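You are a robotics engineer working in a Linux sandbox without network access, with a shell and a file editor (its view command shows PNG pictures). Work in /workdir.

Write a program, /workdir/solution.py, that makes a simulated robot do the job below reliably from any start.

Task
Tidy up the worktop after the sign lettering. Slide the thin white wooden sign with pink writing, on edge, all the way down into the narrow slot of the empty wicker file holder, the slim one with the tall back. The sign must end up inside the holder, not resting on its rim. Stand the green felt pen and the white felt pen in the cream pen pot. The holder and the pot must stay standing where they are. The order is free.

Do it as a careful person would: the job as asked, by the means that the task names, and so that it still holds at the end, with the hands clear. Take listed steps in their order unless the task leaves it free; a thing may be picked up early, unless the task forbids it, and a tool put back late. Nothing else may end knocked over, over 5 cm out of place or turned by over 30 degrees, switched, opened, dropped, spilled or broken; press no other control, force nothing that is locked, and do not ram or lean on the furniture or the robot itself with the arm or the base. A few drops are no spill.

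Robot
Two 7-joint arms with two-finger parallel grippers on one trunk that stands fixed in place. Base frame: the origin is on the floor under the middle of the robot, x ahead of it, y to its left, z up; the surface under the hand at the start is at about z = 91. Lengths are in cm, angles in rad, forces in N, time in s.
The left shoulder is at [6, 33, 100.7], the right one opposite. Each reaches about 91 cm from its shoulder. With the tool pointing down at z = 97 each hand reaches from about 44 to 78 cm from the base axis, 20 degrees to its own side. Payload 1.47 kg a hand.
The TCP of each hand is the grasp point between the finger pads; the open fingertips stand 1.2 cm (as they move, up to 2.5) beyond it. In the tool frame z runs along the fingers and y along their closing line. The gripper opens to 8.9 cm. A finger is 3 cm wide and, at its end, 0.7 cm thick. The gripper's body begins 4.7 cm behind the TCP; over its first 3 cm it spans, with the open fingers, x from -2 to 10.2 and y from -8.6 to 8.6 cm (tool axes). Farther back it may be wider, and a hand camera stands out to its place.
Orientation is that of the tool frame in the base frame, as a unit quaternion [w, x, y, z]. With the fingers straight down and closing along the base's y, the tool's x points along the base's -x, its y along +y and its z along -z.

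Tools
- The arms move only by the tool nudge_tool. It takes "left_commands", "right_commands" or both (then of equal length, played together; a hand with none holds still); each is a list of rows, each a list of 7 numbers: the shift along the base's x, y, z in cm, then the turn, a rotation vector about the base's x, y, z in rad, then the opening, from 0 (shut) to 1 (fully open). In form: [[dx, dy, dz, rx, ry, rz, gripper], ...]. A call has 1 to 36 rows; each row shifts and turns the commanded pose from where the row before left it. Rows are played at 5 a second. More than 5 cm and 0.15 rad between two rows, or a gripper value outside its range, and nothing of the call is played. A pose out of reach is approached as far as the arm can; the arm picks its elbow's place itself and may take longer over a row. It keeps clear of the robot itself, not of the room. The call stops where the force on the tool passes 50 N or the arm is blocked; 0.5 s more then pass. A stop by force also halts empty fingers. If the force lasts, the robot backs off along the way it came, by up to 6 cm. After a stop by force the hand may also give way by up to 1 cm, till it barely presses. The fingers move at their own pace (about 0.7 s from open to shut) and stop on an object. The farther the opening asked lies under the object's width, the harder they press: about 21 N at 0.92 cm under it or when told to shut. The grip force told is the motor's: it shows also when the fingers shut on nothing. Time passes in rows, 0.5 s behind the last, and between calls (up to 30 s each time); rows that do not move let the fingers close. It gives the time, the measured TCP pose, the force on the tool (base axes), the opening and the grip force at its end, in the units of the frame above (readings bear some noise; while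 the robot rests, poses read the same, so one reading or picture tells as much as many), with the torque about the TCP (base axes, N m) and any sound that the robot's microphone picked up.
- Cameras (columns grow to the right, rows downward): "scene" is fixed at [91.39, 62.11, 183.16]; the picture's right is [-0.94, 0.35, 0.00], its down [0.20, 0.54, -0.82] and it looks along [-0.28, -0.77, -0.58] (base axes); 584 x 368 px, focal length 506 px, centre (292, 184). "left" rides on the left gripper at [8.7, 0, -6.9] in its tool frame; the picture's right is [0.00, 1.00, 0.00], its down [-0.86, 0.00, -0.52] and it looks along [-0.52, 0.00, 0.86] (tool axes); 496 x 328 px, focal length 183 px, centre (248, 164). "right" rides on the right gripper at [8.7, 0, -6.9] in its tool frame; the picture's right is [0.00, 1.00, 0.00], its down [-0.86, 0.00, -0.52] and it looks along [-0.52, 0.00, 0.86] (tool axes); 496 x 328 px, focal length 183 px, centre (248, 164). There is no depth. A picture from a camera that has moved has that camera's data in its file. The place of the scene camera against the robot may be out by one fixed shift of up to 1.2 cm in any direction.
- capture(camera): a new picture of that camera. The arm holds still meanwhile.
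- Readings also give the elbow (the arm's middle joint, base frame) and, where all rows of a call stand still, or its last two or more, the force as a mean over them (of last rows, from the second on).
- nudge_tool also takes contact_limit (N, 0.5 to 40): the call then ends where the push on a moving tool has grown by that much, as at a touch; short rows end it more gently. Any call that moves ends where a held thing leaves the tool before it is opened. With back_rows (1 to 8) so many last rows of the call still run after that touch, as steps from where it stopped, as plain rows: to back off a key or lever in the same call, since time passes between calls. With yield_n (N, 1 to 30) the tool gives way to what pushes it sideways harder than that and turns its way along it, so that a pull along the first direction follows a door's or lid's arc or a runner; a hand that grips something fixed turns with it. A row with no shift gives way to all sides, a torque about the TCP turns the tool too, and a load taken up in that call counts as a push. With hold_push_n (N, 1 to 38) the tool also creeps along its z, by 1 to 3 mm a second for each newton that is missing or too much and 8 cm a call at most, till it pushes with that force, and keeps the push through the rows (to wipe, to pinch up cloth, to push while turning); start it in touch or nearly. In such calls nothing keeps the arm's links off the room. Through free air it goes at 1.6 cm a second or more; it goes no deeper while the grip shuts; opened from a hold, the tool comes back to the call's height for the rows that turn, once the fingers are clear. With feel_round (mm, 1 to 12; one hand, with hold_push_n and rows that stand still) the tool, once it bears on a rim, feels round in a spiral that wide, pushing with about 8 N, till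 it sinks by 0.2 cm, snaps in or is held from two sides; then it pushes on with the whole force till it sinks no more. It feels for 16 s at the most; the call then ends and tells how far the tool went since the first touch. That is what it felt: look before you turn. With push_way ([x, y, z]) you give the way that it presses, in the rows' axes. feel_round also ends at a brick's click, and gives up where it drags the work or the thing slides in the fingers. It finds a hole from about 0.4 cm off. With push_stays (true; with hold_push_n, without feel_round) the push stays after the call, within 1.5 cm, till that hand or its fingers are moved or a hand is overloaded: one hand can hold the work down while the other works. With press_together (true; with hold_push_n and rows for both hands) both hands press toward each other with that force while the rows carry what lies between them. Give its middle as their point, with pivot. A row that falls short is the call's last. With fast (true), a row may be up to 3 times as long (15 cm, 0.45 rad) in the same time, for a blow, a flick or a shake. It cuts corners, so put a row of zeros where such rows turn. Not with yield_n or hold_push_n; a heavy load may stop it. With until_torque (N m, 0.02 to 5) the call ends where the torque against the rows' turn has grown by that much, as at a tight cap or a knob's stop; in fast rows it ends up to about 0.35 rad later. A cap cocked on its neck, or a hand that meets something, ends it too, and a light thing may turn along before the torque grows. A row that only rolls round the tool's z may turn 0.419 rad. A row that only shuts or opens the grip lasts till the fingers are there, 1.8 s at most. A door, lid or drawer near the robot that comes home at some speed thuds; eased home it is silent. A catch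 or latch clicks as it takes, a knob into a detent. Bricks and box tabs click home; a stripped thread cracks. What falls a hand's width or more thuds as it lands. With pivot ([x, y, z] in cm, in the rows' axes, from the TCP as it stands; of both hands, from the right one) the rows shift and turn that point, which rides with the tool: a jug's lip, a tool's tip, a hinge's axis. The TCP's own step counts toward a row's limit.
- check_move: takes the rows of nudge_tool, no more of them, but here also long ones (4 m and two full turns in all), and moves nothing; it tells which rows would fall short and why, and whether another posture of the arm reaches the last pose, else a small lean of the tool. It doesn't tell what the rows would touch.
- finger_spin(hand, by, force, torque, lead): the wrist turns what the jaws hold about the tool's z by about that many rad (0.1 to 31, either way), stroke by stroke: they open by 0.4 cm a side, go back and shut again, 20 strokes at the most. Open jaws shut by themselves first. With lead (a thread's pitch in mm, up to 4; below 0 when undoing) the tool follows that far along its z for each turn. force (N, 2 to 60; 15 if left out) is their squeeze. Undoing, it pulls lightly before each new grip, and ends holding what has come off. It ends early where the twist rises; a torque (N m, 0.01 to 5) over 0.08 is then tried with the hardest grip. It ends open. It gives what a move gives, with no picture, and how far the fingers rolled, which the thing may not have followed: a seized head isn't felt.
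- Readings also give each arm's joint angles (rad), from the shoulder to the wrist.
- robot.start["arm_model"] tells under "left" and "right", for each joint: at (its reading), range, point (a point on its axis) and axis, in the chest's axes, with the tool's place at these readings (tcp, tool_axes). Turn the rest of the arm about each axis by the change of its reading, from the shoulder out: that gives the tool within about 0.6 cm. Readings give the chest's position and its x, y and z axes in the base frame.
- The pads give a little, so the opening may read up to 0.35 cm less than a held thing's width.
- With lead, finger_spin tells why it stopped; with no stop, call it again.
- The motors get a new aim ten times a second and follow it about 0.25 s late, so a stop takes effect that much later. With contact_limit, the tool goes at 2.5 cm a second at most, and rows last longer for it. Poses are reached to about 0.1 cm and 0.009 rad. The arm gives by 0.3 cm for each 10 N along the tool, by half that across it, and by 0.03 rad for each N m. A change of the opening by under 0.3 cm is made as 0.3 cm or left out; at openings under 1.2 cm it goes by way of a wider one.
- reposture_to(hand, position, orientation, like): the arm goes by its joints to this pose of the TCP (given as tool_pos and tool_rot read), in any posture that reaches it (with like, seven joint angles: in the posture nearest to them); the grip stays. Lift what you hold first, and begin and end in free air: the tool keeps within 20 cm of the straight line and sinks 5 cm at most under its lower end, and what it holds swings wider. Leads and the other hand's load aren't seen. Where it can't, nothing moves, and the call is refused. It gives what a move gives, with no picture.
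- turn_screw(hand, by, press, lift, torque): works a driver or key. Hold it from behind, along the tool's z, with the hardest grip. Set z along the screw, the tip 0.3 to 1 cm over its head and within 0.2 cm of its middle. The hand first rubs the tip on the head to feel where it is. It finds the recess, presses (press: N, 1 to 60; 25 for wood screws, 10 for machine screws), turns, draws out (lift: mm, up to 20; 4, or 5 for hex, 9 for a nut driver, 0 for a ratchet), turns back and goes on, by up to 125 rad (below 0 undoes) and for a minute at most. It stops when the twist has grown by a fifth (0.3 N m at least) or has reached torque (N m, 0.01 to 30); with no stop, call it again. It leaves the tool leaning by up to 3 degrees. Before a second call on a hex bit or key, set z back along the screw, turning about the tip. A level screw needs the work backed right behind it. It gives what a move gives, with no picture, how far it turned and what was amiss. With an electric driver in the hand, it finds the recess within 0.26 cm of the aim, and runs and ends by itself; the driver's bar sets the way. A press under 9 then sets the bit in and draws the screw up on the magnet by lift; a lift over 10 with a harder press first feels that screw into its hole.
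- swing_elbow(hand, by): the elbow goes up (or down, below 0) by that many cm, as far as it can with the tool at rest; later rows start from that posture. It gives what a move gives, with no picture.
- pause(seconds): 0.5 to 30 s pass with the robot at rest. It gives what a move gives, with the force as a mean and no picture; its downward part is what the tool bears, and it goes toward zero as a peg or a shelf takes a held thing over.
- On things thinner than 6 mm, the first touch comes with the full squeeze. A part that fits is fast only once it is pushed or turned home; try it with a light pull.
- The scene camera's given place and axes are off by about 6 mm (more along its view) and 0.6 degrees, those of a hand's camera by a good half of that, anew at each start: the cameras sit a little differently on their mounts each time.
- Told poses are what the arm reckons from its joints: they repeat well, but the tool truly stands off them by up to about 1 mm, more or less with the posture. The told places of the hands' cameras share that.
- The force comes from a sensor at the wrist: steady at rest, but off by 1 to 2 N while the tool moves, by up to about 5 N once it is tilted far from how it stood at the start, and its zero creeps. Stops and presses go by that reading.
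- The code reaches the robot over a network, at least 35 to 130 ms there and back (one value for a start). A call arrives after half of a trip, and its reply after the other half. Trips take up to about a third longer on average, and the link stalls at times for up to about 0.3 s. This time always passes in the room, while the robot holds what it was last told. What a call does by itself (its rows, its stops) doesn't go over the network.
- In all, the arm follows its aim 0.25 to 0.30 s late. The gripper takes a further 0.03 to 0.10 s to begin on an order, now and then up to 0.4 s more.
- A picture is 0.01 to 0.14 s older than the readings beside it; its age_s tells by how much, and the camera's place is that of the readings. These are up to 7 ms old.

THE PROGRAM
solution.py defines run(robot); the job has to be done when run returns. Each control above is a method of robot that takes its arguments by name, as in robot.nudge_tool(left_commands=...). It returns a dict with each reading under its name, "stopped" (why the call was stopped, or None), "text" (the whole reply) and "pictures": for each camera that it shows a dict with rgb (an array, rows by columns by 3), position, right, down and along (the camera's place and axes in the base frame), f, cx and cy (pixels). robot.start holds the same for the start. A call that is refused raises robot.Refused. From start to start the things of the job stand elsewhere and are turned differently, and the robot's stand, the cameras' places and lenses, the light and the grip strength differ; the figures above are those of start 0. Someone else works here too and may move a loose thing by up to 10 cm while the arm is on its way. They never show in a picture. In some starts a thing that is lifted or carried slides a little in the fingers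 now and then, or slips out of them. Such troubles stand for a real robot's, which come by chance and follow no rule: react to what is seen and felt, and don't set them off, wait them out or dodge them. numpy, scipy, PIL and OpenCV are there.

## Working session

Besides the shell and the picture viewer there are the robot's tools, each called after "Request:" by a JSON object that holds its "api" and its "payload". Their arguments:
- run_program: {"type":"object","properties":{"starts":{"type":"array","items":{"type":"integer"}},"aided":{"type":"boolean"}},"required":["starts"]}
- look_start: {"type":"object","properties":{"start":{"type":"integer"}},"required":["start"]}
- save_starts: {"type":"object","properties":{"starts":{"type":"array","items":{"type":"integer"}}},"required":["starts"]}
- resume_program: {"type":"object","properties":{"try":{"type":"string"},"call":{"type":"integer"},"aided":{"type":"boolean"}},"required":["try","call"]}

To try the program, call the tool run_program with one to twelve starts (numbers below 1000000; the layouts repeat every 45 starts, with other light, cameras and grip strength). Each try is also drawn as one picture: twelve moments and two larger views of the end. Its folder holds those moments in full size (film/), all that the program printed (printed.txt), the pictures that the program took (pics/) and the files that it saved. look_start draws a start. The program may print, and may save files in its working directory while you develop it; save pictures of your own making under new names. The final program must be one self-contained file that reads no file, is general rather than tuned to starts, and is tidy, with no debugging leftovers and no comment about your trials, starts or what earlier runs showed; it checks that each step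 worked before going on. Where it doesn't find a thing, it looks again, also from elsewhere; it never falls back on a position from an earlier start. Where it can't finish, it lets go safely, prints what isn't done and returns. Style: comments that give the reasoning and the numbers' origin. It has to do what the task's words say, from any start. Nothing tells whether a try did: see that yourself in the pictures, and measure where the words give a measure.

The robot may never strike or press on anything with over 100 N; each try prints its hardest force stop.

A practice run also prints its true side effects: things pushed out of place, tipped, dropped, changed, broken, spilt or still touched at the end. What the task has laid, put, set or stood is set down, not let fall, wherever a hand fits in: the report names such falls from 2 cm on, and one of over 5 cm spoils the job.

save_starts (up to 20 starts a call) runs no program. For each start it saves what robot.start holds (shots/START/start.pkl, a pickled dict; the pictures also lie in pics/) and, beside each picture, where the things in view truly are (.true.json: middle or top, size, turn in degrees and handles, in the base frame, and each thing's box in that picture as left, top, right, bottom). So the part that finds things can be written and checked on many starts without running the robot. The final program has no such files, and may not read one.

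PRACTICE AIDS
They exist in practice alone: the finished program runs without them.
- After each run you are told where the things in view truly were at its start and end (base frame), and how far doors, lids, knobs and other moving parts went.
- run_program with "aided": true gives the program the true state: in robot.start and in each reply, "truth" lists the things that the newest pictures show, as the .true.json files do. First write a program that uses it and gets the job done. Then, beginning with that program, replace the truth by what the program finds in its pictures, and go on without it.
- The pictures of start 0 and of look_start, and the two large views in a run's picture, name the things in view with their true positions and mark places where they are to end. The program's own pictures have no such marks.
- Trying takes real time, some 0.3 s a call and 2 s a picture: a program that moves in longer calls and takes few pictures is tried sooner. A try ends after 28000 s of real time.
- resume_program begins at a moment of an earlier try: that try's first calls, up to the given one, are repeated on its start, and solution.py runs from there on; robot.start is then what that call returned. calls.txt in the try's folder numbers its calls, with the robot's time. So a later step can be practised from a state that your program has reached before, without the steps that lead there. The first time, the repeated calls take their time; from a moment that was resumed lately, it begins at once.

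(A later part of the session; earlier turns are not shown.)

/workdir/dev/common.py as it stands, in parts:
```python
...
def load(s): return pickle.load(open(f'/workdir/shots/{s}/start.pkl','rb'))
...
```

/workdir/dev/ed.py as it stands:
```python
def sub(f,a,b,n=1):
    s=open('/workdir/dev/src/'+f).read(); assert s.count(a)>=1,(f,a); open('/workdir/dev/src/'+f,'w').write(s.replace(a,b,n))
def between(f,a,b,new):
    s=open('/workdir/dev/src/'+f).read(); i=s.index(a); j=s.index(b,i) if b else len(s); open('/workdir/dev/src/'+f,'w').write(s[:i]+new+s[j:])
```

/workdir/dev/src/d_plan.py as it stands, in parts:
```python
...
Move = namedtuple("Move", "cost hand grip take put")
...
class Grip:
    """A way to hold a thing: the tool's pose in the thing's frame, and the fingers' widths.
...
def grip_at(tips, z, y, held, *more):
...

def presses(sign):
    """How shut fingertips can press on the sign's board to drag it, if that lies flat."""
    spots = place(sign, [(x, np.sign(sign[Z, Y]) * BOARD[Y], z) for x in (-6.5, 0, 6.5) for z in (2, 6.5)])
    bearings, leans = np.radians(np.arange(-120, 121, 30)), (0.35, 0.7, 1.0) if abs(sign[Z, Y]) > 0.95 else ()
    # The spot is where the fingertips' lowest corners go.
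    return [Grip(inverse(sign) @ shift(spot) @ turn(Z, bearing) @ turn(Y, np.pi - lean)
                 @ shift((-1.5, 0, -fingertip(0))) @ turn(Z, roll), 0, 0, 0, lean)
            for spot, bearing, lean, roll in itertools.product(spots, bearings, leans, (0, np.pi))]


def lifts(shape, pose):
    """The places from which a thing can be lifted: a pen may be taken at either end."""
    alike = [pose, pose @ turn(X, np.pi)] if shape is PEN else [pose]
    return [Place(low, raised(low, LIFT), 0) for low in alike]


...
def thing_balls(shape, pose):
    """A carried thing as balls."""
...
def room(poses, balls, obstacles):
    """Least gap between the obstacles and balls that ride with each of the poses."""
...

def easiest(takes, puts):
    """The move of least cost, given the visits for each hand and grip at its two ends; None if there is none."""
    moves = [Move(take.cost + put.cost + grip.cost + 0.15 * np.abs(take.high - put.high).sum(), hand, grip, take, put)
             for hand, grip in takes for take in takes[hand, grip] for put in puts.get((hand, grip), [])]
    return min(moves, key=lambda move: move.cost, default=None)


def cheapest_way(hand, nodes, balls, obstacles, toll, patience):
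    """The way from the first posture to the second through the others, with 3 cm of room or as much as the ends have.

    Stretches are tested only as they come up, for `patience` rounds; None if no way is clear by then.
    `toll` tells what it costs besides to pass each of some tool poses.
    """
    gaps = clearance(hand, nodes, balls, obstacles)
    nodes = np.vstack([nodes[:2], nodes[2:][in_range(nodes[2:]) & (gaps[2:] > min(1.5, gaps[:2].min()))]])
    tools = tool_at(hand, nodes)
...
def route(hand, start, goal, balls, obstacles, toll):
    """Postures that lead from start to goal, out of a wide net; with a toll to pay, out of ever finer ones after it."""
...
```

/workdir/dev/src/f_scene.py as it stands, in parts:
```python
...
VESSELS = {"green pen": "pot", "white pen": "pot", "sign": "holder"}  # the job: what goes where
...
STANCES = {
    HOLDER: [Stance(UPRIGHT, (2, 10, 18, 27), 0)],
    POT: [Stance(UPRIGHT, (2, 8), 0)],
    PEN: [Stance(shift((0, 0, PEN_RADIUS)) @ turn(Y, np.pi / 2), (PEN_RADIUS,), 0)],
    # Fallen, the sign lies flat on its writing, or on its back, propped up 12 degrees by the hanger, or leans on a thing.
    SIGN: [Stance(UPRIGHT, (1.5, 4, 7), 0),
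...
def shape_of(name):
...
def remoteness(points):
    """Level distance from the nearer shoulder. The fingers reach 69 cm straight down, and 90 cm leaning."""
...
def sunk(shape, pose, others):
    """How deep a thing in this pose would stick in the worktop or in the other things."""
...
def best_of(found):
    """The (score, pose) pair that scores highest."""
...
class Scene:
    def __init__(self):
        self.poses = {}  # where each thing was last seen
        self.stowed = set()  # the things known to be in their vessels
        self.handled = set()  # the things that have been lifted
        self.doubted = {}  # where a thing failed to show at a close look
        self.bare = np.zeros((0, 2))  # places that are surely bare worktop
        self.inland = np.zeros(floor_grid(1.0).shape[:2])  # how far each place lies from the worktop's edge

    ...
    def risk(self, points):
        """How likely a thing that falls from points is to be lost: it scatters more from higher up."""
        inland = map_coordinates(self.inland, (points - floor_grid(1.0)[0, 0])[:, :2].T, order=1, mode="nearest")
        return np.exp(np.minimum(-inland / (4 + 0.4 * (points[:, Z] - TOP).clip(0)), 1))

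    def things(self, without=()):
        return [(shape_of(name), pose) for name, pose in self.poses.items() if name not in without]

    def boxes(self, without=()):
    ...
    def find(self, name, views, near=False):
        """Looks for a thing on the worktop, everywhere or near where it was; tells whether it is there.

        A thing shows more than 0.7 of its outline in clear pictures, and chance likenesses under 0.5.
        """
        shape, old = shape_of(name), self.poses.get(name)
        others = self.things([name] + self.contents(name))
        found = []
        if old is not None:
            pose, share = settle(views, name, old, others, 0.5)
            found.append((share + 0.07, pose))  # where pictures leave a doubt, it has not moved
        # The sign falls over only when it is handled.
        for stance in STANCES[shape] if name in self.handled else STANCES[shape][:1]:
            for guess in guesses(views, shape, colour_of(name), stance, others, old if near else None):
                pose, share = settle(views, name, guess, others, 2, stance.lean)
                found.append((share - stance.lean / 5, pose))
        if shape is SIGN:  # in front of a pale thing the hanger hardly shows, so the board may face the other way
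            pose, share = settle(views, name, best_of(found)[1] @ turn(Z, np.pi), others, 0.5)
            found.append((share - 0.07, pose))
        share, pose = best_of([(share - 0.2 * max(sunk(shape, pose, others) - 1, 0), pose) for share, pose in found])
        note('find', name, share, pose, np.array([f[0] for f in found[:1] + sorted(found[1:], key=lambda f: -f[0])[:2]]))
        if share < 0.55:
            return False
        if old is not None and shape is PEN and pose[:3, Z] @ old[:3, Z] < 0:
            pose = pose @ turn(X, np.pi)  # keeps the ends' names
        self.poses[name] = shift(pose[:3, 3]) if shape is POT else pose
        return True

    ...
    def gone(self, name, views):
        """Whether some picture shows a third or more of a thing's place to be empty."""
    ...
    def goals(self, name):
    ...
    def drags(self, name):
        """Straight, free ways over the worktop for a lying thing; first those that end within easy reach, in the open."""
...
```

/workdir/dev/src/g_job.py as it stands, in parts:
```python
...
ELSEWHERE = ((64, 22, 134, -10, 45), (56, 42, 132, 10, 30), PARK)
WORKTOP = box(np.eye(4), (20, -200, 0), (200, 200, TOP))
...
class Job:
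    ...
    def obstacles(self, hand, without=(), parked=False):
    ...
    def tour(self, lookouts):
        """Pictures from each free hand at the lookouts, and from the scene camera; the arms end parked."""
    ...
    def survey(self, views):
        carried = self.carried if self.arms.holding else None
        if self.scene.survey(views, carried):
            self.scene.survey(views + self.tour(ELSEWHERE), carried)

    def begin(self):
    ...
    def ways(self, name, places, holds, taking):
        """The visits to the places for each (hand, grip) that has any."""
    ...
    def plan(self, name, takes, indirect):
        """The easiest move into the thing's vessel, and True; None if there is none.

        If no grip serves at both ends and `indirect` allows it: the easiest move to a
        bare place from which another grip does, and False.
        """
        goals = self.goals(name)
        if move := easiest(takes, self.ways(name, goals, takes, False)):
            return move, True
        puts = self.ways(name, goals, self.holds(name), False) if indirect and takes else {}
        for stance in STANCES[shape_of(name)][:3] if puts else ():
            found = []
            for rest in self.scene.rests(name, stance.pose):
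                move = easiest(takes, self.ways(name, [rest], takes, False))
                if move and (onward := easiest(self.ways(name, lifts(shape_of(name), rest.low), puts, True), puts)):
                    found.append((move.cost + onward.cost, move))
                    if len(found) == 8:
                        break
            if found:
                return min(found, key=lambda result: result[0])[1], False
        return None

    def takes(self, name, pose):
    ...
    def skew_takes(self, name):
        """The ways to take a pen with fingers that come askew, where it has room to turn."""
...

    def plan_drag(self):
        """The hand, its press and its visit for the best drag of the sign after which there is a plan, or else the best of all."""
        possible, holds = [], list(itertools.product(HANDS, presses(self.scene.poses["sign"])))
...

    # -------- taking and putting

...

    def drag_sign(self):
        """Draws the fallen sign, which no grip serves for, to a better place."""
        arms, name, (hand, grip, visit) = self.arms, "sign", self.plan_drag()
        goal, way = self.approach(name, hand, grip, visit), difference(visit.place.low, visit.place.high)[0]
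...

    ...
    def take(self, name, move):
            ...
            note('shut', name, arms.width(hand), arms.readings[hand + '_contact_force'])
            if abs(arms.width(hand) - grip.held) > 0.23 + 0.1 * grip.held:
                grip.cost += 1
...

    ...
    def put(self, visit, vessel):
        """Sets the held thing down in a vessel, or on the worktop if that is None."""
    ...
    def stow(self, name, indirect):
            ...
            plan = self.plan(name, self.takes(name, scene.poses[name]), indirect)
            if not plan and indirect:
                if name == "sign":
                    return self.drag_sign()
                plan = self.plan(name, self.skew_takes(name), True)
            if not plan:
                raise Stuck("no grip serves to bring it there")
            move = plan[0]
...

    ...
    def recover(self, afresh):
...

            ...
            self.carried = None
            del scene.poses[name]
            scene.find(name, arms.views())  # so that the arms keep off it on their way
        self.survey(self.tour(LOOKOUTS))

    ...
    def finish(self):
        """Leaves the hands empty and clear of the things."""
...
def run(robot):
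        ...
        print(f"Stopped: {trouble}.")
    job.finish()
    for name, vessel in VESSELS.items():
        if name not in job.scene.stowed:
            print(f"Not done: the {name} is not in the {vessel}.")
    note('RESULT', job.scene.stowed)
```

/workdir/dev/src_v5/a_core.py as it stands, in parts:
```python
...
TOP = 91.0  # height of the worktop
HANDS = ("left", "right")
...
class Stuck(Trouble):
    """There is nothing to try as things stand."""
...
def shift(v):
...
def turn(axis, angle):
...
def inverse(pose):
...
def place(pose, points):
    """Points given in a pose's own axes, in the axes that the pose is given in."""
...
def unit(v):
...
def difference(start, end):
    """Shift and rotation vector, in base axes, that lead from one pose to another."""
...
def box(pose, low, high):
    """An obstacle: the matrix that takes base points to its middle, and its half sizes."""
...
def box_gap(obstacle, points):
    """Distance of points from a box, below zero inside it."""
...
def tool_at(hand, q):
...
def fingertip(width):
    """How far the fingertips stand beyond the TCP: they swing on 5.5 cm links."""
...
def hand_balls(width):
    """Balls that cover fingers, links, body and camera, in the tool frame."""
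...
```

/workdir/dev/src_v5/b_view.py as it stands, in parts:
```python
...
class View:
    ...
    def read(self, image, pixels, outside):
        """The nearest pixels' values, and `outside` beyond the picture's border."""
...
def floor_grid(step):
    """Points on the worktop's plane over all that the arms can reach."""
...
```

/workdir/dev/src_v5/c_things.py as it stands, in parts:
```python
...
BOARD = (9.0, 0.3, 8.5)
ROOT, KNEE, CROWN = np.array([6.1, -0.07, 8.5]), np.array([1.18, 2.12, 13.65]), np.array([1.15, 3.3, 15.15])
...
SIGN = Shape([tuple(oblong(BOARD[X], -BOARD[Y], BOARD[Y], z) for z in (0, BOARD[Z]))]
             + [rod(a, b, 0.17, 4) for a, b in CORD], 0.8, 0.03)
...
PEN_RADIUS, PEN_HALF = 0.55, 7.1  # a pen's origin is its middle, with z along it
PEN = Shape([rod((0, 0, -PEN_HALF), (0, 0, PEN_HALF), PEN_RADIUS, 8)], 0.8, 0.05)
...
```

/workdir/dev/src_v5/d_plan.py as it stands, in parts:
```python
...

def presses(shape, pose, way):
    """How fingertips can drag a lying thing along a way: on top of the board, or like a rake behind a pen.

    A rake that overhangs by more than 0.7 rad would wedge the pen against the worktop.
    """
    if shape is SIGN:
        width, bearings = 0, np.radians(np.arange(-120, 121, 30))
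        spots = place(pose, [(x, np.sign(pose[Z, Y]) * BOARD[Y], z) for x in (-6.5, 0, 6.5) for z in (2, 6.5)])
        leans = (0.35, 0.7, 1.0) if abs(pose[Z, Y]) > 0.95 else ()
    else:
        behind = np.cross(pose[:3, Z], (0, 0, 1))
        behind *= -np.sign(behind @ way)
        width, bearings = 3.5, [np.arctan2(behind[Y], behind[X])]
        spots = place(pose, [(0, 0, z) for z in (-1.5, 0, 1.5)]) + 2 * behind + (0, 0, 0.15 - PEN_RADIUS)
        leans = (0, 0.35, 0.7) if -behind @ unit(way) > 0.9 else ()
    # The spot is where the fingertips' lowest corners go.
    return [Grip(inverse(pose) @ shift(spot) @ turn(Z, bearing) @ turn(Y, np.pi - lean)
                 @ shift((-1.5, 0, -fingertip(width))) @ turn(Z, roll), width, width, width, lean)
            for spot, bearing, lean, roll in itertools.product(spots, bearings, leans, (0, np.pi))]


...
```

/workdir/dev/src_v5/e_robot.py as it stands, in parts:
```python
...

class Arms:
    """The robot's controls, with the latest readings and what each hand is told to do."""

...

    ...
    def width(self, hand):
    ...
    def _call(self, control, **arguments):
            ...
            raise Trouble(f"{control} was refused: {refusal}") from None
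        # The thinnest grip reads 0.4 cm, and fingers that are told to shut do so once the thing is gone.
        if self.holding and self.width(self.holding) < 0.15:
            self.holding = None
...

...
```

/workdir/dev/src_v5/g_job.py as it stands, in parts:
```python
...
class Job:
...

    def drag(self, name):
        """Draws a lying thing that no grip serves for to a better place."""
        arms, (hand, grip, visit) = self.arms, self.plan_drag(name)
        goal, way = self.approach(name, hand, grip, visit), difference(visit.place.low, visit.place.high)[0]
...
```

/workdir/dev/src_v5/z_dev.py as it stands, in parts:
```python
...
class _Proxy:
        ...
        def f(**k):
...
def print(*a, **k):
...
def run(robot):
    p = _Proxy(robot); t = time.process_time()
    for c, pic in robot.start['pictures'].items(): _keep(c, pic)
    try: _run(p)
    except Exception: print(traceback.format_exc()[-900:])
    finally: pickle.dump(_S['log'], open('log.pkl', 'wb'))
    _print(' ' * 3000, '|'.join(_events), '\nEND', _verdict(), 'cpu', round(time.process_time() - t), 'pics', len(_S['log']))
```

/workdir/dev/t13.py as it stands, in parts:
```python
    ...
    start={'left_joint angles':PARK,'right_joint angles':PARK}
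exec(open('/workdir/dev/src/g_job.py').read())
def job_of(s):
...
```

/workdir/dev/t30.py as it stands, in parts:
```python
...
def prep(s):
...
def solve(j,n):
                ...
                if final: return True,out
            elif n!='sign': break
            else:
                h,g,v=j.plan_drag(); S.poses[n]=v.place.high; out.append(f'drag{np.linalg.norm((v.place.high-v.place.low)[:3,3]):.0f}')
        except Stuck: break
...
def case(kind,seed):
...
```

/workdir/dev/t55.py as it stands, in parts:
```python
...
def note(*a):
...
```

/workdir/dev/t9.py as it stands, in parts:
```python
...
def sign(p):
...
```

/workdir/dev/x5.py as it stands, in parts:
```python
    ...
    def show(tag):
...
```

```bash
cd /workdir; cat > /tmp/e4.py <<'E'
exec(open('/workdir/dev/ed.py').read())
between('f_scene.py','''        share, pose = best_of([(share - 0.2 * max(sunk''','''        if old is not None and shape is PEN''','''        found = [(share - 0.2 * max(sunk(shape, pose, others) - 1, 0), pose) for share, pose in found]
        note('find', name, *best_of(found), np.array([f[0] for f in found[:1] + sorted(found[1:], key=lambda f: -f[0])[:2]]))
        found = [(share - 0.2 * sum(np.allclose(pose, missed, atol=0.5) for missed in self.missed), pose)
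                 for share, pose in found if share >= 0.55]
        if not found:
            return False
        pose = best_of(found)[1]
''')
sub('f_scene.py','''        self.bare = np.zeros((0, 2))''','''        self.missed = []  # poses that a thing seemed to have when the fingers shut on nothing
        self.bare = np.zeros((0, 2))''')
sub('g_job.py','''            if abs(arms.width(hand) - grip.held) >''','''            if arms.width(hand) < SHUT:
                scene.missed.append(scene.poses[name])
            if abs(arms.width(hand) - grip.held) >''')
sub('e_robot.py','''        # The thinnest grip reads 0.4 cm, and fingers that are told to shut do so once the thing is gone.
        if self.holding and self.width(self.holding) < 0.15:''','''        if self.holding and self.width(self.holding) < SHUT:  # fingers told to shut do so once the thing is gone''')
sub('e_robot.py','''class Arms:''','''SHUT = 0.15  # fingers closer than this hold nothing: the thinnest grip reads 0.4 cm


class Arms:''')
E
python /tmp/e4.py; sh dev/mk.sh; cat > dev/t53.py <<'E'
exec(open('/workdir/dev/t30.py').read().split("\nif __name__")[0])
def one(s):
    j=prep(s); S=j.scene; out=[]; H=box(S.poses['holder'],(-5.9,-12.1,-99),(5.9,12.1,99))
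    for n in('green pen','white pen'):
        p=j.plan(n,j.takes(n,S.poses[n]),False)
        if not p: out.append('none'); continue
        m=p[0]; load=thing_balls(PEN,inverse(m.grip.pose)); balls=np.vstack([hand_balls(1),load])
        toll=lambda T: 12*(S.risk(place(T,load[:,:3]).mean(1),n) if 'name' in S.risk.__code__.co_varnames else S.risk(place(T,load[:,:3]).mean(1)))
        way=route(m.hand,m.take.high,m.put.high,balls,j.obstacles(m.hand,[n],True)+[WORKTOP],toll)
        q=np.concatenate([np.linspace(a,b,int(np.abs(a-b).max()/.03)+2) for a,b in zip(way,way[1:])]); c=place(tool_at(m.hand,q),load[:,:3]).mean(1)
        ds=np.r_[0,np.linalg.norm(np.diff(c,axis=0),axis=1)]; g=box_gap(H,c); ed=c[:,1]-j.e
        out.append(f"len{ds.sum():3.0f} z{c[:,2].max()-TOP:3.0f} hold{g.min():3.0f} over{ds[g<0].sum():3.0f} near{ds[g<4].sum():3.0f} edge{ed.min():3.0f}")
        S.poses[n]=m.put.place.low; S.stowed.add(n)
    return f'{s:2d} '+' | '.join(out)
import multiprocessing as mp
with mp.Pool(2) as pool:
    for r in pool.imap(one,list(map(int,sys.argv[1:])) or range(45)): print(r,flush=True)
E
OMP_NUM_THREADS=1 timeout 570 python dev/t53.py
```

```text
 0 len 53 z 23 hold 18 over  0 near  0 edge -3 | len 48 z 23 hold 21 over  0 near  0 edge -6
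 1 len 45 z 24 hold  2 over  0 near 10 edge  6 | len 42 z 23 hold  3 over  0 near  6 edge  9
 2 len 54 z 24 hold 11 over  0 near  0 edge  6 | len 39 z 24 hold 18 over  0 near  0 edge  9
 3 len 46 z 23 hold 10 over  0 near  0 edge  6 | len 43 z 23 hold  8 over  0 near  0 edge  9
 4 len 41 z 23 hold  4 over  0 near  0 edge  6 | len 36 z 23 hold  6 over  0 near  0 edge  9
 5 len 50 z 23 hold  4 over  0 near  3 edge  6 | len 42 z 23 hold  4 over  0 near  2 edge  9
 6 len 43 z 23 hold 11 over  0 near  0 edge  6 | len 48 z 23 hold  9 over  0 near  0 edge  9
 7 len 42 z 23 hold 13 over  0 near  0 edge  6 | len 43 z 23 hold 10 over  0 near  0 edge  9
 8 len 60 z 24 hold 13 over  0 near  0 edge  6 | len 55 z 23 hold 13 over  0 near  0 edge  9
 9 len 48 z 23 hold 12 over  0 near  0 edge  6 | len 50 z 23 hold 10 over  0 near  0 edge 10
10 len 42 z 23 hold 10 over  0 near  0 edge  6 | len 42 z 23 hold 11 over  0 near  0 edge  7
11 len 52 z 24 hold 18 over  0 near  0 edge  6 | len 68 z 23 hold 22 over  0 near  0 edge  9
12 len 47 z 23 hold 12 over  0 near  0 edge  6 | len 47 z 23 hold 10 over  0 near  0 edge  9
13 len 55 z 25 hold  9 over  0 near  0 edge  6 | len 42 z 25 hold 11 over  0 near  0 edge  9
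14 len 43 z 23 hold 15 over  0 near  0 edge  6 | len 43 z 23 hold 16 over  0 near  0 edge 10
15 len 47 z 25 hold  9 over  0 near  0 edge  6 | len 58 z 28 hold 11 over  0 near  0 edge  9
16 len 52 z 24 hold  5 over  0 near  0 edge  6 | len 45 z 23 hold  7 over  0 near  0 edge  9
17 len 45 z 23 hold  7 over  0 near  0 edge  6 | len 44 z 23 hold  7 over  0 near  0 edge  9
18 len 53 z 23 hold  3 over  0 near 16 edge  6 | len 65 z 23 hold -2 over  5 near 14 edge  9
19 len 50 z 23 hold  9 over  0 near  0 edge  6 | len 46 z 23 hold 11 over  0 near  0 edge  9
20 len 50 z 23 hold  4 over  0 near  3 edge-14 | len 79 z 25 hold  4 over  0 near  0 edge-17
21 len 40 z 23 hold 15 over  0 near  0 edge  6 | len 43 z 23 hold 13 over  0 near  0 edge  7
22 len 37 z 23 hold 14 over  0 near  0 edge  6 | len 36 z 23 hold 11 over  0 near  0 edge  9
23 len 45 z 23 hold  5 over  0 near  0 edge  6 | len 47 z 23 hold  8 over  0 near  0 edge  9
24 len 43 z 23 hold 13 over  0 near  0 edge  6 | len 43 z 23 hold 10 over  0 near  0 edge  9
25 len 67 z 23 hold  4 over  0 near  6 edge -5 | len 55 z 23 hold  3 over  0 near 11 edge -2
26 len 53 z 24 hold  2 over  0 near  8 edge  6 | len 47 z 25 hold  4 over  0 near  4 edge  9
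27 len 43 z 23 hold  7 over  0 near  0 edge  6 | len 40 z 24 hold 11 over  0 near  0 edge  9
28 len 43 z 23 hold  7 over  0 near  0 edge  6 | len 57 z 24 hold -6 over 15 near 25 edge  9
29 len 56 z 24 hold  4 over  0 near  0 edge  6 | len 39 z 24 hold 10 over  0 near  0 edge  4
30 len 51 z 23 hold 11 over  0 near  0 edge  6 | len 34 z 25 hold 12 over  0 near  0 edge 10
31 len 48 z 25 hold  3 over  0 near  9 edge  6 | len 37 z 24 hold 10 over  0 near  0 edge  5
32 len 51 z 23 hold 14 over  0 near  0 edge  6 | len 45 z 23 hold 14 over  0 near  0 edge  9
33 len 66 z 24 hold 11 over  0 near  0 edge  6 | len 57 z 24 hold 15 over  0 near  0 edge  9
34 len 75 z 27 hold  1 over  0 near 13 edge-19 | len 61 z 23 hold  4 over  0 near  3 edge-16
35 len 45 z 23 hold 10 over  0 near  0 edge  6 | len 46 z 23 hold  8 over  0 near  0 edge  9
36 len 56 z 23 hold  8 over  0 near  0 edge  6 | len 45 z 23 hold 10 over  0 near  0 edge  8
37 len 41 z 23 hold 12 over  0 near  0 edge  6 | len 39 z 23 hold 12 over  0 near  0 edge  9
38 len 46 z 25 hold  9 over  0 near  0 edge  6 | len 44 z 25 hold 10 over  0 near  0 edge  7
39 len 33 z 24 hold  9 over  0 near  0 edge  6 | len 36 z 24 hold  8 over  0 near  0 edge  9
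40 len 37 z 23 hold  8 over  0 near  0 edge  6 | len 53 z 23 hold  5 over  0 near  0 edge  6
41 len 50 z 23 hold  8 over  0 near  0 edge  6 | len 41 z 23 hold  7 over  0 near  0 edge  9
42 len 42 z 25 hold  5 over  0 near  0 edge  6 | len 43 z 23 hold  4 over  0 near  0 edge  7
43 len 62 z 23 hold  6 over  0 near  0 edge -9 | len 88 z 27 hold -6 over 16 near 28 edge -6
44 len 44 z 24 hold 10 over  0 near  0 edge  6 | len 39 z 23 hold  7 over  0 near  0 edge 10
```

```bash
cd /workdir; cat > /tmp/e5.py <<'E'
exec(open('/workdir/dev/ed.py').read())
between('d_plan.py','def easiest','def cheapest_way','''def easiest(takes, puts, risk):
    """The move of least cost, given the visits for each hand and grip at its two ends; None if there is none.

    Besides the ends, the way between them counts: how far the joints turn, and the `risk` at the points that the thing passes.
    """
    moves = []
    for hand, grip in takes:
        if pairs := list(itertools.product(takes[hand, grip], puts.get((hand, grip), []))):
            start, end = np.swapaxes([(take.high, put.high) for take, put in pairs], 0, 1)
            passed = (tool_at(hand, np.linspace(start, end, 9)) @ inverse(grip.pose))[..., :3, 3]
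            exposure = (risk((passed[1:] + passed[:-1]) / 2) * np.linalg.norm(np.diff(passed, axis=0), axis=-1)).sum(0)
            costs = [take.cost + put.cost + grip.cost for take, put in pairs] + 0.15 * np.abs(end - start).sum(1) + 0.06 * exposure
            moves.append(Move(costs.min(), hand, grip, *pairs[costs.argmin()]))
    return min(moves, key=lambda move: move.cost, default=None)


''')
between('f_scene.py','''        inland = map_coordinates(self.inland''','''    def things(''','''        index = np.moveaxis((points - floor_grid(1.0)[0, 0])[..., :2], -1, 0)
        inland = map_coordinates(self.inland, index, order=1, mode="nearest")
        return np.exp(np.minimum(-inland / (4 + 0.4 * (points[..., Z] - TOP).clip(0)), 1))

''')
sub('g_job.py','easiest(takes, self.ways(name, goals, takes, False))','easiest(takes, self.ways(name, goals, takes, False), risk)')
sub('g_job.py','easiest(takes, self.ways(name, [rest], takes, False))','easiest(takes, self.ways(name, [rest], takes, False), risk)')
sub('g_job.py','puts, True), puts)):','puts, True), puts, risk)):')
sub('g_job.py','''        goals = self.goals(name)
        if move''','''        goals, risk = self.goals(name), self.scene.risk
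        if move''')
s=open('/workdir/dev/t53.py').read()
s=s.replace('''f"len{ds.sum():3.0f} z{c[:,2].max()-TOP:3.0f} hold''','''f"{m.hand[0]} c{m.put.cost+m.take.cost+m.grip.cost:4.1f} exp{(S.risk(c)*ds).sum():4.0f} len{ds.sum():3.0f} hold''')
open('/workdir/dev/t53.py','w').write(s)
E
python /tmp/e5.py; sh dev/mk.sh; OMP_NUM_THREADS=1 timeout 570 python dev/t53.py 0 1 2 11 15 18 20 25 28 29 31 33 34 40 43; echo; sed -i 's/+ 0.06 \* exposure/+ 0.0 * exposure/' dev/src/d_plan.py;  OMP_NUM_THREADS=1 timeout 570 python dev/t53.py 0 1 2 11 15 18 20 25 28 29 31 33 34 40 43; sed -i 's/+ 0.0 \* exposure/+ 0.06 * exposure/' dev/src/d_plan.py
```

```text
 0 r c 2.7 exp  23 len 59 hold 17 over  0 near  0 edge -6 | r c 1.5 exp  17 len 46 hold 19 over  0 near  0 edge -3
 1 r c 1.7 exp   7 len 45 hold  2 over  0 near 10 edge  6 | r c 1.6 exp   6 len 40 hold  3 over  0 near  7 edge  9
 2 r c 1.5 exp   5 len 51 hold 14 over  0 near  0 edge  6 | r c 1.6 exp   4 len 39 hold 18 over  0 near  0 edge  9
11 r c 1.5 exp   8 len 73 hold 19 over  0 near  0 edge  6 | r c 1.8 exp   5 len 45 hold 20 over  0 near  0 edge  9
15 r c 4.5 exp   8 len 47 hold  9 over  0 near  0 edge  6 | r c 4.2 exp  11 len 44 hold  6 over  0 near  0 edge  9
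18 r c 3.1 exp   7 len 53 hold  3 over  0 near 16 edge  6 | r c 3.4 exp   6 len 65 hold -2 over  5 near 14 edge  9
20 r c 2.4 exp  46 len 52 hold  4 over  0 near  5 edge-14 | r c 2.8 exp  56 len 66 hold  6 over  0 near  0 edge-17
25 r c 3.0 exp  23 len 67 hold  4 over  0 near  6 edge -5 | r c 2.2 exp  17 len 57 hold  5 over  0 near  0 edge -2
28 r c 9.8 exp  11 len 40 hold  6 over  0 near  0 edge  6 | r c11.8 exp  11 len 57 hold -6 over 15 near 25 edge  9
29 r c 1.6 exp  11 len 56 hold  4 over  0 near  0 edge  6 | r c 1.4 exp  10 len 38 hold 10 over  0 near  0 edge  4
31 r c 1.6 exp  14 len 48 hold  3 over  0 near  9 edge  6 | r c 1.6 exp  11 len 37 hold 10 over  0 near  0 edge  5
33 r c 2.1 exp   9 len 66 hold 11 over  0 near  0 edge  6 | r c 1.8 exp   8 len 57 hold 15 over  0 near  0 edge  9
34 r c 2.1 exp  56 len 76 hold  0 over  0 near 15 edge-19 | r c 1.4 exp  46 len 64 hold  5 over  0 near  0 edge-16
40 r c 1.7 exp  10 len 43 hold  4 over  0 near  0 edge  6 | r c 1.2 exp  10 len 44 hold  4 over  0 near  0 edge  6
43 r c 3.2 exp  29 len 71 hold  4 over  0 near  2 edge -9 | r c 2.4 exp  25 len 68 hold  4 over  0 near  0 edge -5

 0 r c 1.9 exp  18 len 53 hold 18 over  0 near  0 edge -3 | r c 2.0 exp  22 len 48 hold 21 over  0 near  0 edge -6
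 1 r c 1.7 exp   7 len 45 hold  2 over  0 near 10 edge  6 | r c 1.5 exp   5 len 42 hold  3 over  0 near  6 edge  9
 2 r c 1.6 exp   6 len 54 hold 11 over  0 near  0 edge  6 | r c 1.2 exp   4 len 39 hold 18 over  0 near  0 edge  9
11 r c 1.5 exp   7 len 52 hold 18 over  0 near  0 edge  6 | r c 1.6 exp   7 len 68 hold 22 over  0 near  0 edge  9
15 r c 4.5 exp   8 len 47 hold  9 over  0 near  0 edge  6 | r c 4.1 exp  17 len 58 hold 11 over  0 near  0 edge  9
18 r c 3.1 exp   7 len 53 hold  3 over  0 near 16 edge  6 | r c 3.4 exp   6 len 65 hold -2 over  5 near 14 edge  9
20 r c 2.4 exp  45 len 50 hold  4 over  0 near  3 edge-14 | r c 2.3 exp  56 len 79 hold  4 over  0 near  0 edge-17
25 r c 3.0 exp  23 len 67 hold  4 over  0 near  6 edge -5 | r c 2.0 exp  16 len 55 hold  3 over  0 near 11 edge -2
28 r c 9.7 exp  11 len 43 hold  7 over  0 near  0 edge  6 | r c11.8 exp  11 len 57 hold -6 over 15 near 25 edge  9
29 r c 1.6 exp  11 len 56 hold  4 over  0 near  0 edge  6 | r c 1.2 exp  11 len 39 hold 10 over  0 near  0 edge  4
31 r c 1.6 exp  14 len 48 hold  3 over  0 near  9 edge  6 | r c 1.6 exp  11 len 37 hold 10 over  0 near  0 edge  5
33 r c 2.1 exp   9 len 66 hold 11 over  0 near  0 edge  6 | r c 1.8 exp   8 len 57 hold 15 over  0 near  0 edge  9
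34 r c 2.0 exp  57 len 75 hold  1 over  0 near 13 edge-19 | r c 1.3 exp  45 len 61 hold  4 over  0 near  3 edge-16
40 r c 1.1 exp  12 len 37 hold  8 over  0 near  0 edge  6 | r c 1.2 exp  11 len 53 hold  5 over  0 near  0 edge  6
43 r c 2.9 exp  30 len 62 hold  6 over  0 near  0 edge -9 | r c 1.9 exp  27 len 88 hold -6 over 16 near 28 edge -6
```

```bash
cd /workdir; cat > /tmp/e6.py <<'E'
exec(open('/workdir/dev/ed.py').read())
old=open('/workdir/dev/src_v5/d_plan.py').read(); old=old[old.index('def easiest'):old.index('def cheapest_way')]
between('d_plan.py','def easiest','def cheapest_way',old)
sub('g_job.py','False), risk)','False))',2); sub('g_job.py','puts, risk)):','puts)):')
sub('g_job.py','goals, risk = self.goals(name), self.scene.risk','goals = self.goals(name)')
E
python /tmp/e6.py; sh dev/mk.sh; python - <<'E'
exec(open('/workdir/dev/t30.py').read().split("\nif __name__")[0])
for s in (0,20,25,34,43):
    j=prep(s); print(s,'edge',round(j.e,1),{k:v[:2,3].round() for k,v in j.scene.poses.items() if k in('pot','green pen','holder')})
E
diff dev/src_v5/g_job.py dev/src/g_job.py | grep -c .
```

```text
0 edge -59.7 {'holder': array([ 86., -37.]), 'pot': array([ 54., -64.]), 'green pen': array([ 38., -54.])}
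20 edge -17.3 {'holder': array([68.,  5.]), 'pot': array([ 73., -32.]), 'green pen': array([ 46., -12.])}
25 edge -56.2 {'holder': array([ 73., -40.]), 'pot': array([ 63., -59.]), 'green pen': array([ 35., -51.])}
34 edge -17.3 {'holder': array([86., -7.]), 'pot': array([ 76., -34.]), 'green pen': array([ 46., -12.])}
43 edge -56.2 {'holder': array([ 72., -27.]), 'pot': array([ 65., -64.]), 'green pen': array([ 35., -51.])}
63
```

```bash
cd /workdir; cat > /tmp/e7.py <<'E'
exec(open('/workdir/dev/ed.py').read())
sub('g_job.py','''        carried = self.carried if self.arms.holding else None
        if self.scene.survey(views, carried):
            self.scene.survey(views + self.tour(ELSEWHERE), carried)
''','''        """Finds everything in these pictures, and looks from elsewhere too if something does not show."""
        if self.scene.survey(views, self.arms.holding and self.carried):
            views = views + self.tour(ELSEWHERE)
            self.scene.survey(views, self.arms.holding and self.carried)
''')
sub('g_job.py','            del scene.poses[name]\n','            scene.poses.pop(name, None)\n')
sub('g_job.py','''    job.finish()
    for name''','''    finally:
        job.finish()
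    for name''')
sub('g_job.py','is not in the {vessel}.','was not seen to be in the {vessel}.')
E
python /tmp/e7.py; sh dev/mk.sh; cat > dev/t56.py <<'E'
exec(open('/workdir/dev/t30.py').read().split("\nif __name__")[0])
j=prep(4); S=j.scene; S.poses.pop('sign'); S.poses.pop('white pen')
print({k:v[:2,3].round(1) for k,v in S.poses.items()})
for p in ((71.7,-8.7,34),(71.1,-8.3,32),(72.2,-8.4,35)):
    S.poses['green pen']=shift((*p[:2],TOP))@turn(Z,np.radians(p[2]+90))@STANCES[PEN][0].pose
    print(p,solve(j,'green pen'))
E
python dev/t56.py
```

```text
{'holder': array([81.2, -2.1]), 'pot': array([ 77.9, -17.7]), 'green pen': array([ 60.5, -21. ]), 'red pen 1': array([ 79.5, -17.9]), 'red pen 2': array([ 77.7, -19.3])}
(71.7, -8.7, 34) (False, ['skew'])
(71.1, -8.3, 32) (False, ['skew'])
(72.2, -8.4, 35) (False, ['skew'])
```

```bash
cd /workdir; cat > dev/t57.py <<'E'
exec(open('/workdir/dev/t30.py').read().split("\nif __name__")[0])
def rakes(pose,way,width,back):
    behind = np.cross(pose[:3, Z], (0, 0, 1)); behind *= -np.sign(behind @ way)
    b0=np.arctan2(behind[Y], behind[X]); out=[]
    if -behind @ unit(way) < 0.75: return out
    for z,db,lean,side,roll in itertools.product((-5,-3,-1.5,0,1.5,3,5),(-.6,-.3,0,.3,.6),(0,.35,.7),(0,),(0,np.pi)):
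        spot=place(pose,[(0,0,z)])[0]+back*behind+(0,0,0.15-PEN_RADIUS)
        g=Grip(inverse(pose) @ shift(spot) @ turn(Z, b0+db) @ turn(Y, np.pi - lean) @ shift((-1.5, 0, -fingertip(width))) @ turn(Z, roll), width, width, width, lean+abs(z)/2+abs(db)); g.info=(z,db,lean,round(roll)); out.append(g)
    return out
def test(j,n):
    S=j.scene; D=S.drags(n); res=[]
    for d in [d for d in D if np.linalg.norm((d.high-d.low)[:3,3])<7]:
        way=difference(d.low,d.high)[0]
        W=j.ways(n,[d],list(itertools.product(HANDS,rakes(d.low,way,0,1.4))),True)
        if W:
            h,g=min(W,key=lambda k:k[1].cost+min(v.cost for v in W[k])); res.append((way[:2].round().tolist(),h[0],g.info,len(W)))
    return len(D),res[:3]
j=prep(4); S=j.scene; S.poses.pop('sign'); S.poses.pop('white pen')
for p in ((71.7,-8.7,34),(72.2,-8.4,35)):
    S.poses['green pen']=shift((*p[:2],TOP))@turn(Z,np.radians(p[2]+90))@STANCES[PEN][0].pose
    print(p,test(j,'green pen'))
for seed in (39,153,27,6):
    j,n,k,c,gap=case('pen',seed); print(seed,test(j,n))
E
python dev/t57.py; python dev/t50.py pen 39 153 27 6
```

```text
(71.7, -8.7, 34) (19, [([-6.0, 0.0], 'r', (0, 0, 0.7, 0), 3), ([-6.0, -2.0], 'r', (0, 0, 0.7, 0), 4), ([-5.0, -4.0], 'r', (0, 0, 0.7, 0), 4)])
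(72.2, -8.4, 35) (19, [([-6.0, 0.0], 'r', (0, 0, 0.7, 0), 2), ([-6.0, -2.0], 'r', (0, 0, 0.7, 0), 3), ([-5.0, -4.0], 'r', (0, 0, 0.7, 0), 3)])
39 (14, [([-5.0, -4.0], 'r', (-5, 0, 0.7, 0), 1), ([-3.0, -5.0], 'r', (-5, 0, 0.7, 0), 1), ([-6.0, -2.0], 'r', (-5, 0, 0.7, 0), 1)])
153 (12, [])
27 (9, [])
6 (11, [])
```

View /workdir/dev/m.png

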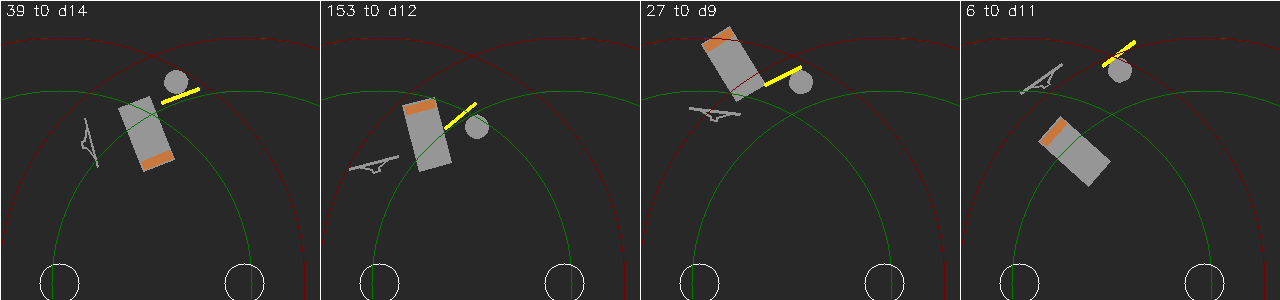

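```bash
cd /workdir; cat > /tmp/e8.py <<'E'
exec(open('/workdir/dev/ed.py').read())
between('d_plan.py','def presses','def lifts','''def presses(shape, pose, way):
    """How shut fingertips can drag a lying thing along a way: on top of the board, or like a rake behind a pen.

    A rake that overhangs by more than 0.7 rad would wedge the pen against the worktop. Off its middle, it mainly turns the pen.
    """
    if shape is SIGN:
        bearings, leans = np.radians(np.arange(-120, 121, 30)), (0.35, 0.7, 1.0) if abs(pose[Z, Y]) > 0.95 else ()
        spots = [(pose @ shift((x, np.sign(pose[Z, Y]) * BOARD[Y], z)), 0) for x in (-6.5, 0, 6.5) for z in (2, 6.5)]
    else:
        behind = np.cross(pose[:3, Z], (0, 0, 1))
        behind *= -np.sign(behind @ way)
        bearings, leans = [np.arctan2(behind[Y], behind[X])], (0, 0.35, 0.7) if -behind @ unit(way) > 0.8 else ()
        spots = [(shift(1.5 * behind + (0, 0, 0.15 - PEN_RADIUS)) @ pose @ shift((0, 0, z)), abs(z)) for z in (-5, -2.5, 0, 2.5, 5)]
    # The spot is where the fingertips' lowest corners go.
    return [Grip(inverse(pose) @ shift(spot[:3, 3]) @ turn(Z, bearing) @ turn(Y, np.pi - lean)
                 @ shift((-1.5, 0, -fingertip(0))) @ turn(Z, roll), 0, 0, 0, cost + lean)
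            for (spot, cost), bearing, lean, roll in itertools.product(spots, bearings, leans, (0, np.pi))]


''')
old=open('/workdir/dev/src_v5/g_job.py').read(); old=old[old.index('    def plan_drag'):old.index('    # -------- taking')]
between('g_job.py','    def plan_drag','    # -------- taking',old)
sub('g_job.py','''    def drag_sign(self):
        """Draws the fallen sign, which no grip serves for, to a better place."""
        arms, name, (hand, grip, visit) = self.arms, "sign", self.plan_drag()''','''    def drag(self, name):
        """Draws a lying thing that no grip serves for to a better place."""
        arms, (hand, grip, visit) = self.arms, self.plan_drag(name)''')
sub('g_job.py','''            if not plan and indirect:
                if name == "sign":
                    return self.drag_sign()
                plan = self.plan(name, self.skew_takes(name), True)
            if not plan:
                raise Stuck("no grip serves to bring it there")''','''            if not plan and not indirect:
                raise Stuck("no grip serves to bring it there in one move")
            if not plan and shape_of(name) is PEN:
                plan = self.plan(name, self.skew_takes(name), True)
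            if not plan:
                return self.drag(name)''')
s=open('/workdir/dev/t30.py').read()
s=s.replace("            elif n!='sign': break\n            else:\n                h,g,v=j.plan_drag()","            else:\n                h,g,v=j.plan_drag(n)")
open('/workdir/dev/t30.py','w').write(s)
E
python /tmp/e8.py; sh dev/mk.sh; python dev/t56.py; python dev/t30.py pen - 39 153 27 6;  python dev/t30.py sign 0 12; grep -n "" runs/031_start49/calls.txt | sed -n 96,106p
```

```text
{'holder': array([81.2, -2.1]), 'pot': array([ 77.9, -17.7]), 'green pen': array([ 60.5, -21. ]), 'red pen 1': array([ 79.5, -17.9]), 'red pen 2': array([ 77.7, -19.3])}
(71.7, -8.7, 34) (True, ['skew', 'drag12', 'put2'])
(71.1, -8.3, 32) (True, ['skew', 'drag18', 'put2'])
(72.2, -8.4, 35) (False, ['skew'])
39 BAD k0 d71 gap-0.1 skew 1s
153 BAD k0 d66 gap0.4 skew 0s
27 BAD k0 d80 gap-0.4 skew 0s
6 BAD k0 d87 gap-0.3 skew 0s
0 OK  k2 d54 gap12.0 put5 0s
1 OK  k1 d59 gap2.9 put2 1s
2 BAD k1 d78 gap11.5 drag6 drag6 drag6 drag6 45s
3 OK  k1 d63 gap1.7 put4 0s
4 OK  k1 d62 gap2.5 rest1 put7 2s
5 OK  k1 d31 gap26.9 put7 0s
6 OK  k1 d76 gap13.3 drag18 put10 26s
7 OK  k1 d67 gap0.7 drag18 put2 2s
8 OK  k2 d48 gap10.1 put5 0s
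9 OK  k1 d59 gap4.6 put4 0s
10 OK  k1 d68 gap1.2 drag12 put6 4s
11 OK  k1 d57 gap10.6 put8 0s
96:96 125.8 s reposture_to
97:97 127.2 s reposture_to
98:98 127.3 s capture
99:99 128.8 s reposture_to
100:100 130.2 s reposture_to
101:101 131.6 s reposture_to
102:102 131.7 s capture
103:103 131.9 s capture
104:104 141.2 s pause
105:105 142.8 s reposture_to
106:106 144.2 s reposture_to
```

```bash
cd /workdir; sed -i 's/shift(1.5 \* behind + /shift(1.35 * behind + /; s/unit(way) > 0.8 else/unit(way) > 0.75 else/' dev/src/d_plan.py; sh dev/mk.sh; python dev/t56.py | tail -3; python dev/t30.py pen - 39; (for a in 12 72; do OMP_NUM_THREADS=1 timeout 540 python dev/t30.py sign $a $((a+60)) > /tmp/s30_$a.txt 2>&1 & done; wait); cat /tmp/s30_*.txt | wc -l; grep -h BAD /tmp/s30_*.txt; python dev/t50.py sign 2 $(grep -h BAD /tmp/s30_*.txt | cut -d' ' -f1)
```

```text
(71.7, -8.7, 34) (True, ['skew', 'drag12', 'put2'])
(71.1, -8.3, 32) (True, ['skew', 'drag18', 'put2'])
(72.2, -8.4, 35) (True, ['skew', 'drag18', 'put2'])
39 OK  k0 d71 gap-0.1 skew drag12 put10 5s
120
47 BAD k1 d85 gap18.5 drag12 drag6 drag6 drag6 27s
92 BAD k1 d83 gap16.7 drag6 drag6 drag6 drag6 41s
117 BAD k1 d98 gap-0.1  0s
```

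View /workdir/dev/m.png

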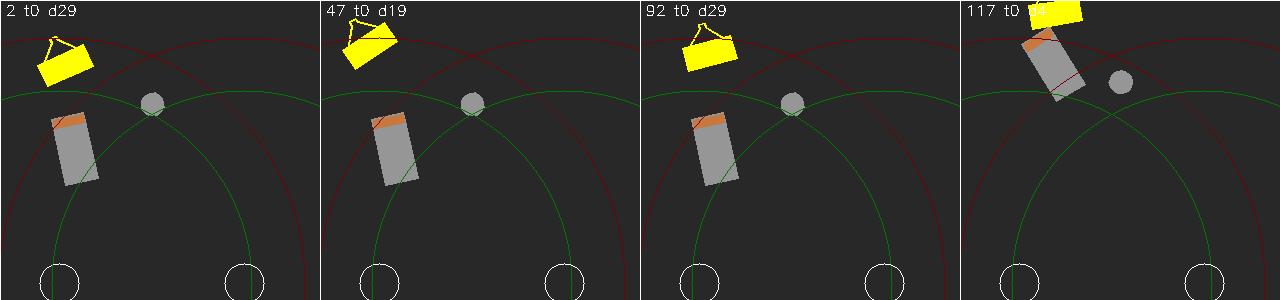

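```bash
cd /workdir; cat > dev/x12.py <<'E'

# test aid for resumed tries: everything counts as handled
_init0 = Scene.__init__
def _i0(self): _init0(self); self.handled = set(VESSELS)
Scene.__init__ = _i0
E
sed -i "s/for c, pic in robot.start\['pictures'\].items(): _keep/for c, pic in robot.start.setdefault('pictures', {}).items(): _keep/" dev/src/z_dev.py; sh dev/mk.sh dev/x12.py; sed -n 188,196p runs/032_start61/calls.txt
```

```text
188 265.9 s capture
189 267.4 s reposture_to
190 269.0 s reposture_to
191 270.4 s reposture_to
192 270.5 s capture
193 270.6 s capture
194 282.0 s nudge_tool
195 284.2 s reposture_to
196 285.5 s reposture_to
```

Request:
{"api": "resume_program", "payload": {"try": "031_start49", "call": 104, "aided": true}}

```text
start 49: the program ran to its end; ended at 647 s after 379 calls; force stops 0; side effects: none; picture: runs/033_start49/film.png
truly, at the start (base frame, cm): felt pen middle [60.5, -21.0, 91.5], turned 0.0 degrees; band pot top [77.9, -17.7, 91.4], turned -6.0 degrees; felt pen middle [57.0, -17.1, 91.5], turned 0.0 degrees; wooden plaque middle [52.8, 22.4, 98.7], turned 139.0 degrees
truly, at the end (base frame, cm): felt pen middle [75.7, -17.9, 98.5], turned 96.0 degrees; band pot top [77.8, -17.7, 91.4], turned -6.0 degrees; felt pen middle [76.1, -15.9, 98.4], turned -77.0 degrees; wooden plaque middle [79.7, -4.0, 99.3], turned 140.0 degrees
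truly, parts that move: peninsula cupboard door turns from 0 (shut) to 88 (open) degrees: 0 at the start, 0 to 0 on the way, 0 at the end
                                                                                                                                                                                                                                                                                                                                                                                                                                                                                                                                                                                                                                                                                                                                                                                                                                                                                                                                                                                                                                                                                                                                                                                                                                                                                                                                                                                                                                                                                                                                                                                                                                                                                                                                                                                                                                                                                                                                                                                                                                                                                                                                                                                                                                                                                                                                                      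                                                                                       184s The green pen: no grip serves to bring it there in one move.|DRAG|520s The green pen: the green pen has been moved by 9 cm. 
END  cpu 79 pics 103
```

Request:
{"api": "resume_program", "payload": {"try": "032_start61", "call": 191, "aided": true}}

```text
start 61: the program ran to its end; ended at 713 s after 323 calls; force stops 0; side effects: none; picture: runs/034_start61/film.png
truly, at the start (base frame, cm): felt pen middle [45.5, -21.0, 91.5], turned 0.0 degrees; band pot top [71.0, -11.7, 91.4], turned -150.0 degrees; felt pen middle [42.0, -17.1, 91.5], turned 0.0 degrees; wooden plaque middle [47.7, 21.5, 98.7], turned 16.0 degrees; leaflet basket top [47.7, 8.8, 91.6], turned 90.0 degrees; leaflet basket middle [47.7, 8.8, 105.8], turned 90.0 degrees; felt pen middle [69.6, -12.5, 98.5], turned -60.0 degrees; felt pen middle [70.2, -10.3, 98.5], turned -60.0 degrees; pen pot middle [71.0, -11.7, 96.0], turned -150.0 degrees
truly, at the end (base frame, cm): felt pen middle [72.2, -13.9, 98.4], turned 135.0 degrees; band pot top [71.0, -11.7, 91.4], turned -150.0 degrees; felt pen middle [68.0, -11.4, 98.5], turned 5.0 degrees; wooden plaque middle [48.3, 17.1, 98.5], turned 8.0 degrees; leaflet basket top [47.7, 8.8, 91.6], turned 90.0 degrees
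                                                                                                                                                                                                                                                                                                                                                                                                                                                                                                                                                                                                                                                                                                                                                                                                                                                                                                                                                                                                                                                                                                                                                                                                                                                                                                                                                                                                                                                                                                                                                                                                                                                                                                                                                                                                                                                                                                                                                                                                                                                                                                                 540s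 The sign: the fingers can neither grip it nor drag it nearer.|584s The sign: the fingers can neither grip it nor drag it nearer.|627s The sign: the fingers can neither grip it nor drag it nearer.|670s The sign: the fingers can neither grip it nor drag it nearer.|713s The sign: the fingers can neither grip it nor drag it nearer.|713s Not done: the sign was not seen to be in the holder. 
END r2.5t12 r3.0t5 r1.6t0 r1.6t0 sign[ 8.3 -0.6  7.5] t34 cpu 88 pics 86
```

```bash
cd /workdir; cat > /tmp/e9.py <<'E'
exec(open('/workdir/dev/ed.py').read())
between('d_plan.py','''        for lean in np.radians(np.arange(-150, 101, 12.5)):''','''        for lean in np.radians(np.arange(-60, 61, 15)):''','''        # Shut across the neck's width; an edge of the 3 cm pads crosses it a little above the knee,
        # or halfway up for a sign that has fallen against the holder's rim.
        for above, cost, leans in ((0.3, 0, np.arange(-150, 101, 12.5)), (0.9, 4, np.arange(-113, 38, 25))):
            for lean in np.radians(leans):
                z = np.array([0, np.sin(lean), -np.cos(lean)])
                side = np.cross(across, z)
                slant = up @ side
                offset = 1.06 * slant * side if -up @ z > abs(slant) else 1.5 * np.sign(slant) * side + 0.75 * z
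                grips.append(grip_at(knee + above * up + offset, z, flip * across, 2.7, 4.2, 3.6, cost + 0.15 * lean ** 2))
''')
E
python /tmp/e9.py; sh dev/mk.sh dev/x12.py; cat > dev/t58.py <<'E'
exec(open('/workdir/dev/t30.py').read().split("\nif __name__")[0])
# the sign leaning on the holder's long sides, either way round, in all layouts
import multiprocessing as mp
def one(s):
    out=[]
    for side,(yaw,lean,d) in itertools.product((1,-1),((0,34,11.35),(180,-14,10.9))):
        j=prep(s); S=j.scene
        for pen in ('green pen','white pen'):
            G=S.goals(pen); S.poses[pen]=min(G,key=lambda p:p.cost).low; S.stowed.add(pen)
        P=S.poses['holder']@shift((side*d,-1,.15))@turn(Z,np.radians(-90*side+yaw))@turn(X,np.radians(lean))
        if room(P,thing_balls(SIGN,np.eye(4)),S.boxes(['sign','holder']))<0: out.append('-'); continue
        S.poses['sign']=P; ok,o=solve(j,'sign'); out.append('+'.join(o) if ok else f'BAD{remoteness(P[:3,3]):.0f}')
    return s,out,place(inverse(S.poses['holder'])@P,[KNEE,CROWN]).round(1).tolist() if s==0 else ''
with mp.Pool(2) as p:
    for r in p.imap(one,[16]+list(range(0,45,3))): print(*r,flush=True)
E
OMP_NUM_THREADS=1 timeout 560 python dev/t58.py
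```

```text
16 ['put8', 'put9', 'put7', 'put8'] 
0 ['put12', 'BAD74', 'BAD89', 'BAD88'] [[-5.5, -2.2, 12.9], [-4.0, -2.2, 14.1]]
3 ['put7', 'put8', 'put7', 'put8'] 
6 ['put9', 'put8', 'put7', 'BAD40'] 
9 ['put7', 'put8', 'put7', 'put8'] 
12 ['put9', 'put8', 'put7', 'put11'] 
15 ['put7', 'BAD47', 'put9', 'put8'] 
18 ['put9', 'put8', 'put7', 'put9'] 
21 ['rest10+put2', 'BAD73', 'BAD76', 'BAD76'] 
24 ['put9', 'BAD68', 'BAD86', 'put9'] 
27 ['BAD86', 'BAD86', 'put9', 'BAD72'] 
30 ['rest11+put3', 'put12', 'put10', 'BAD66'] 
33 ['put7', 'put8', 'put8', 'put8'] 
36 ['put9', 'BAD67', 'rest12+put2', 'put11'] 
39 ['put7', 'rest10+put3', 'put11', 'put9'] 
42 ['put7', 'put8', 'put7', 'put8'] 
```

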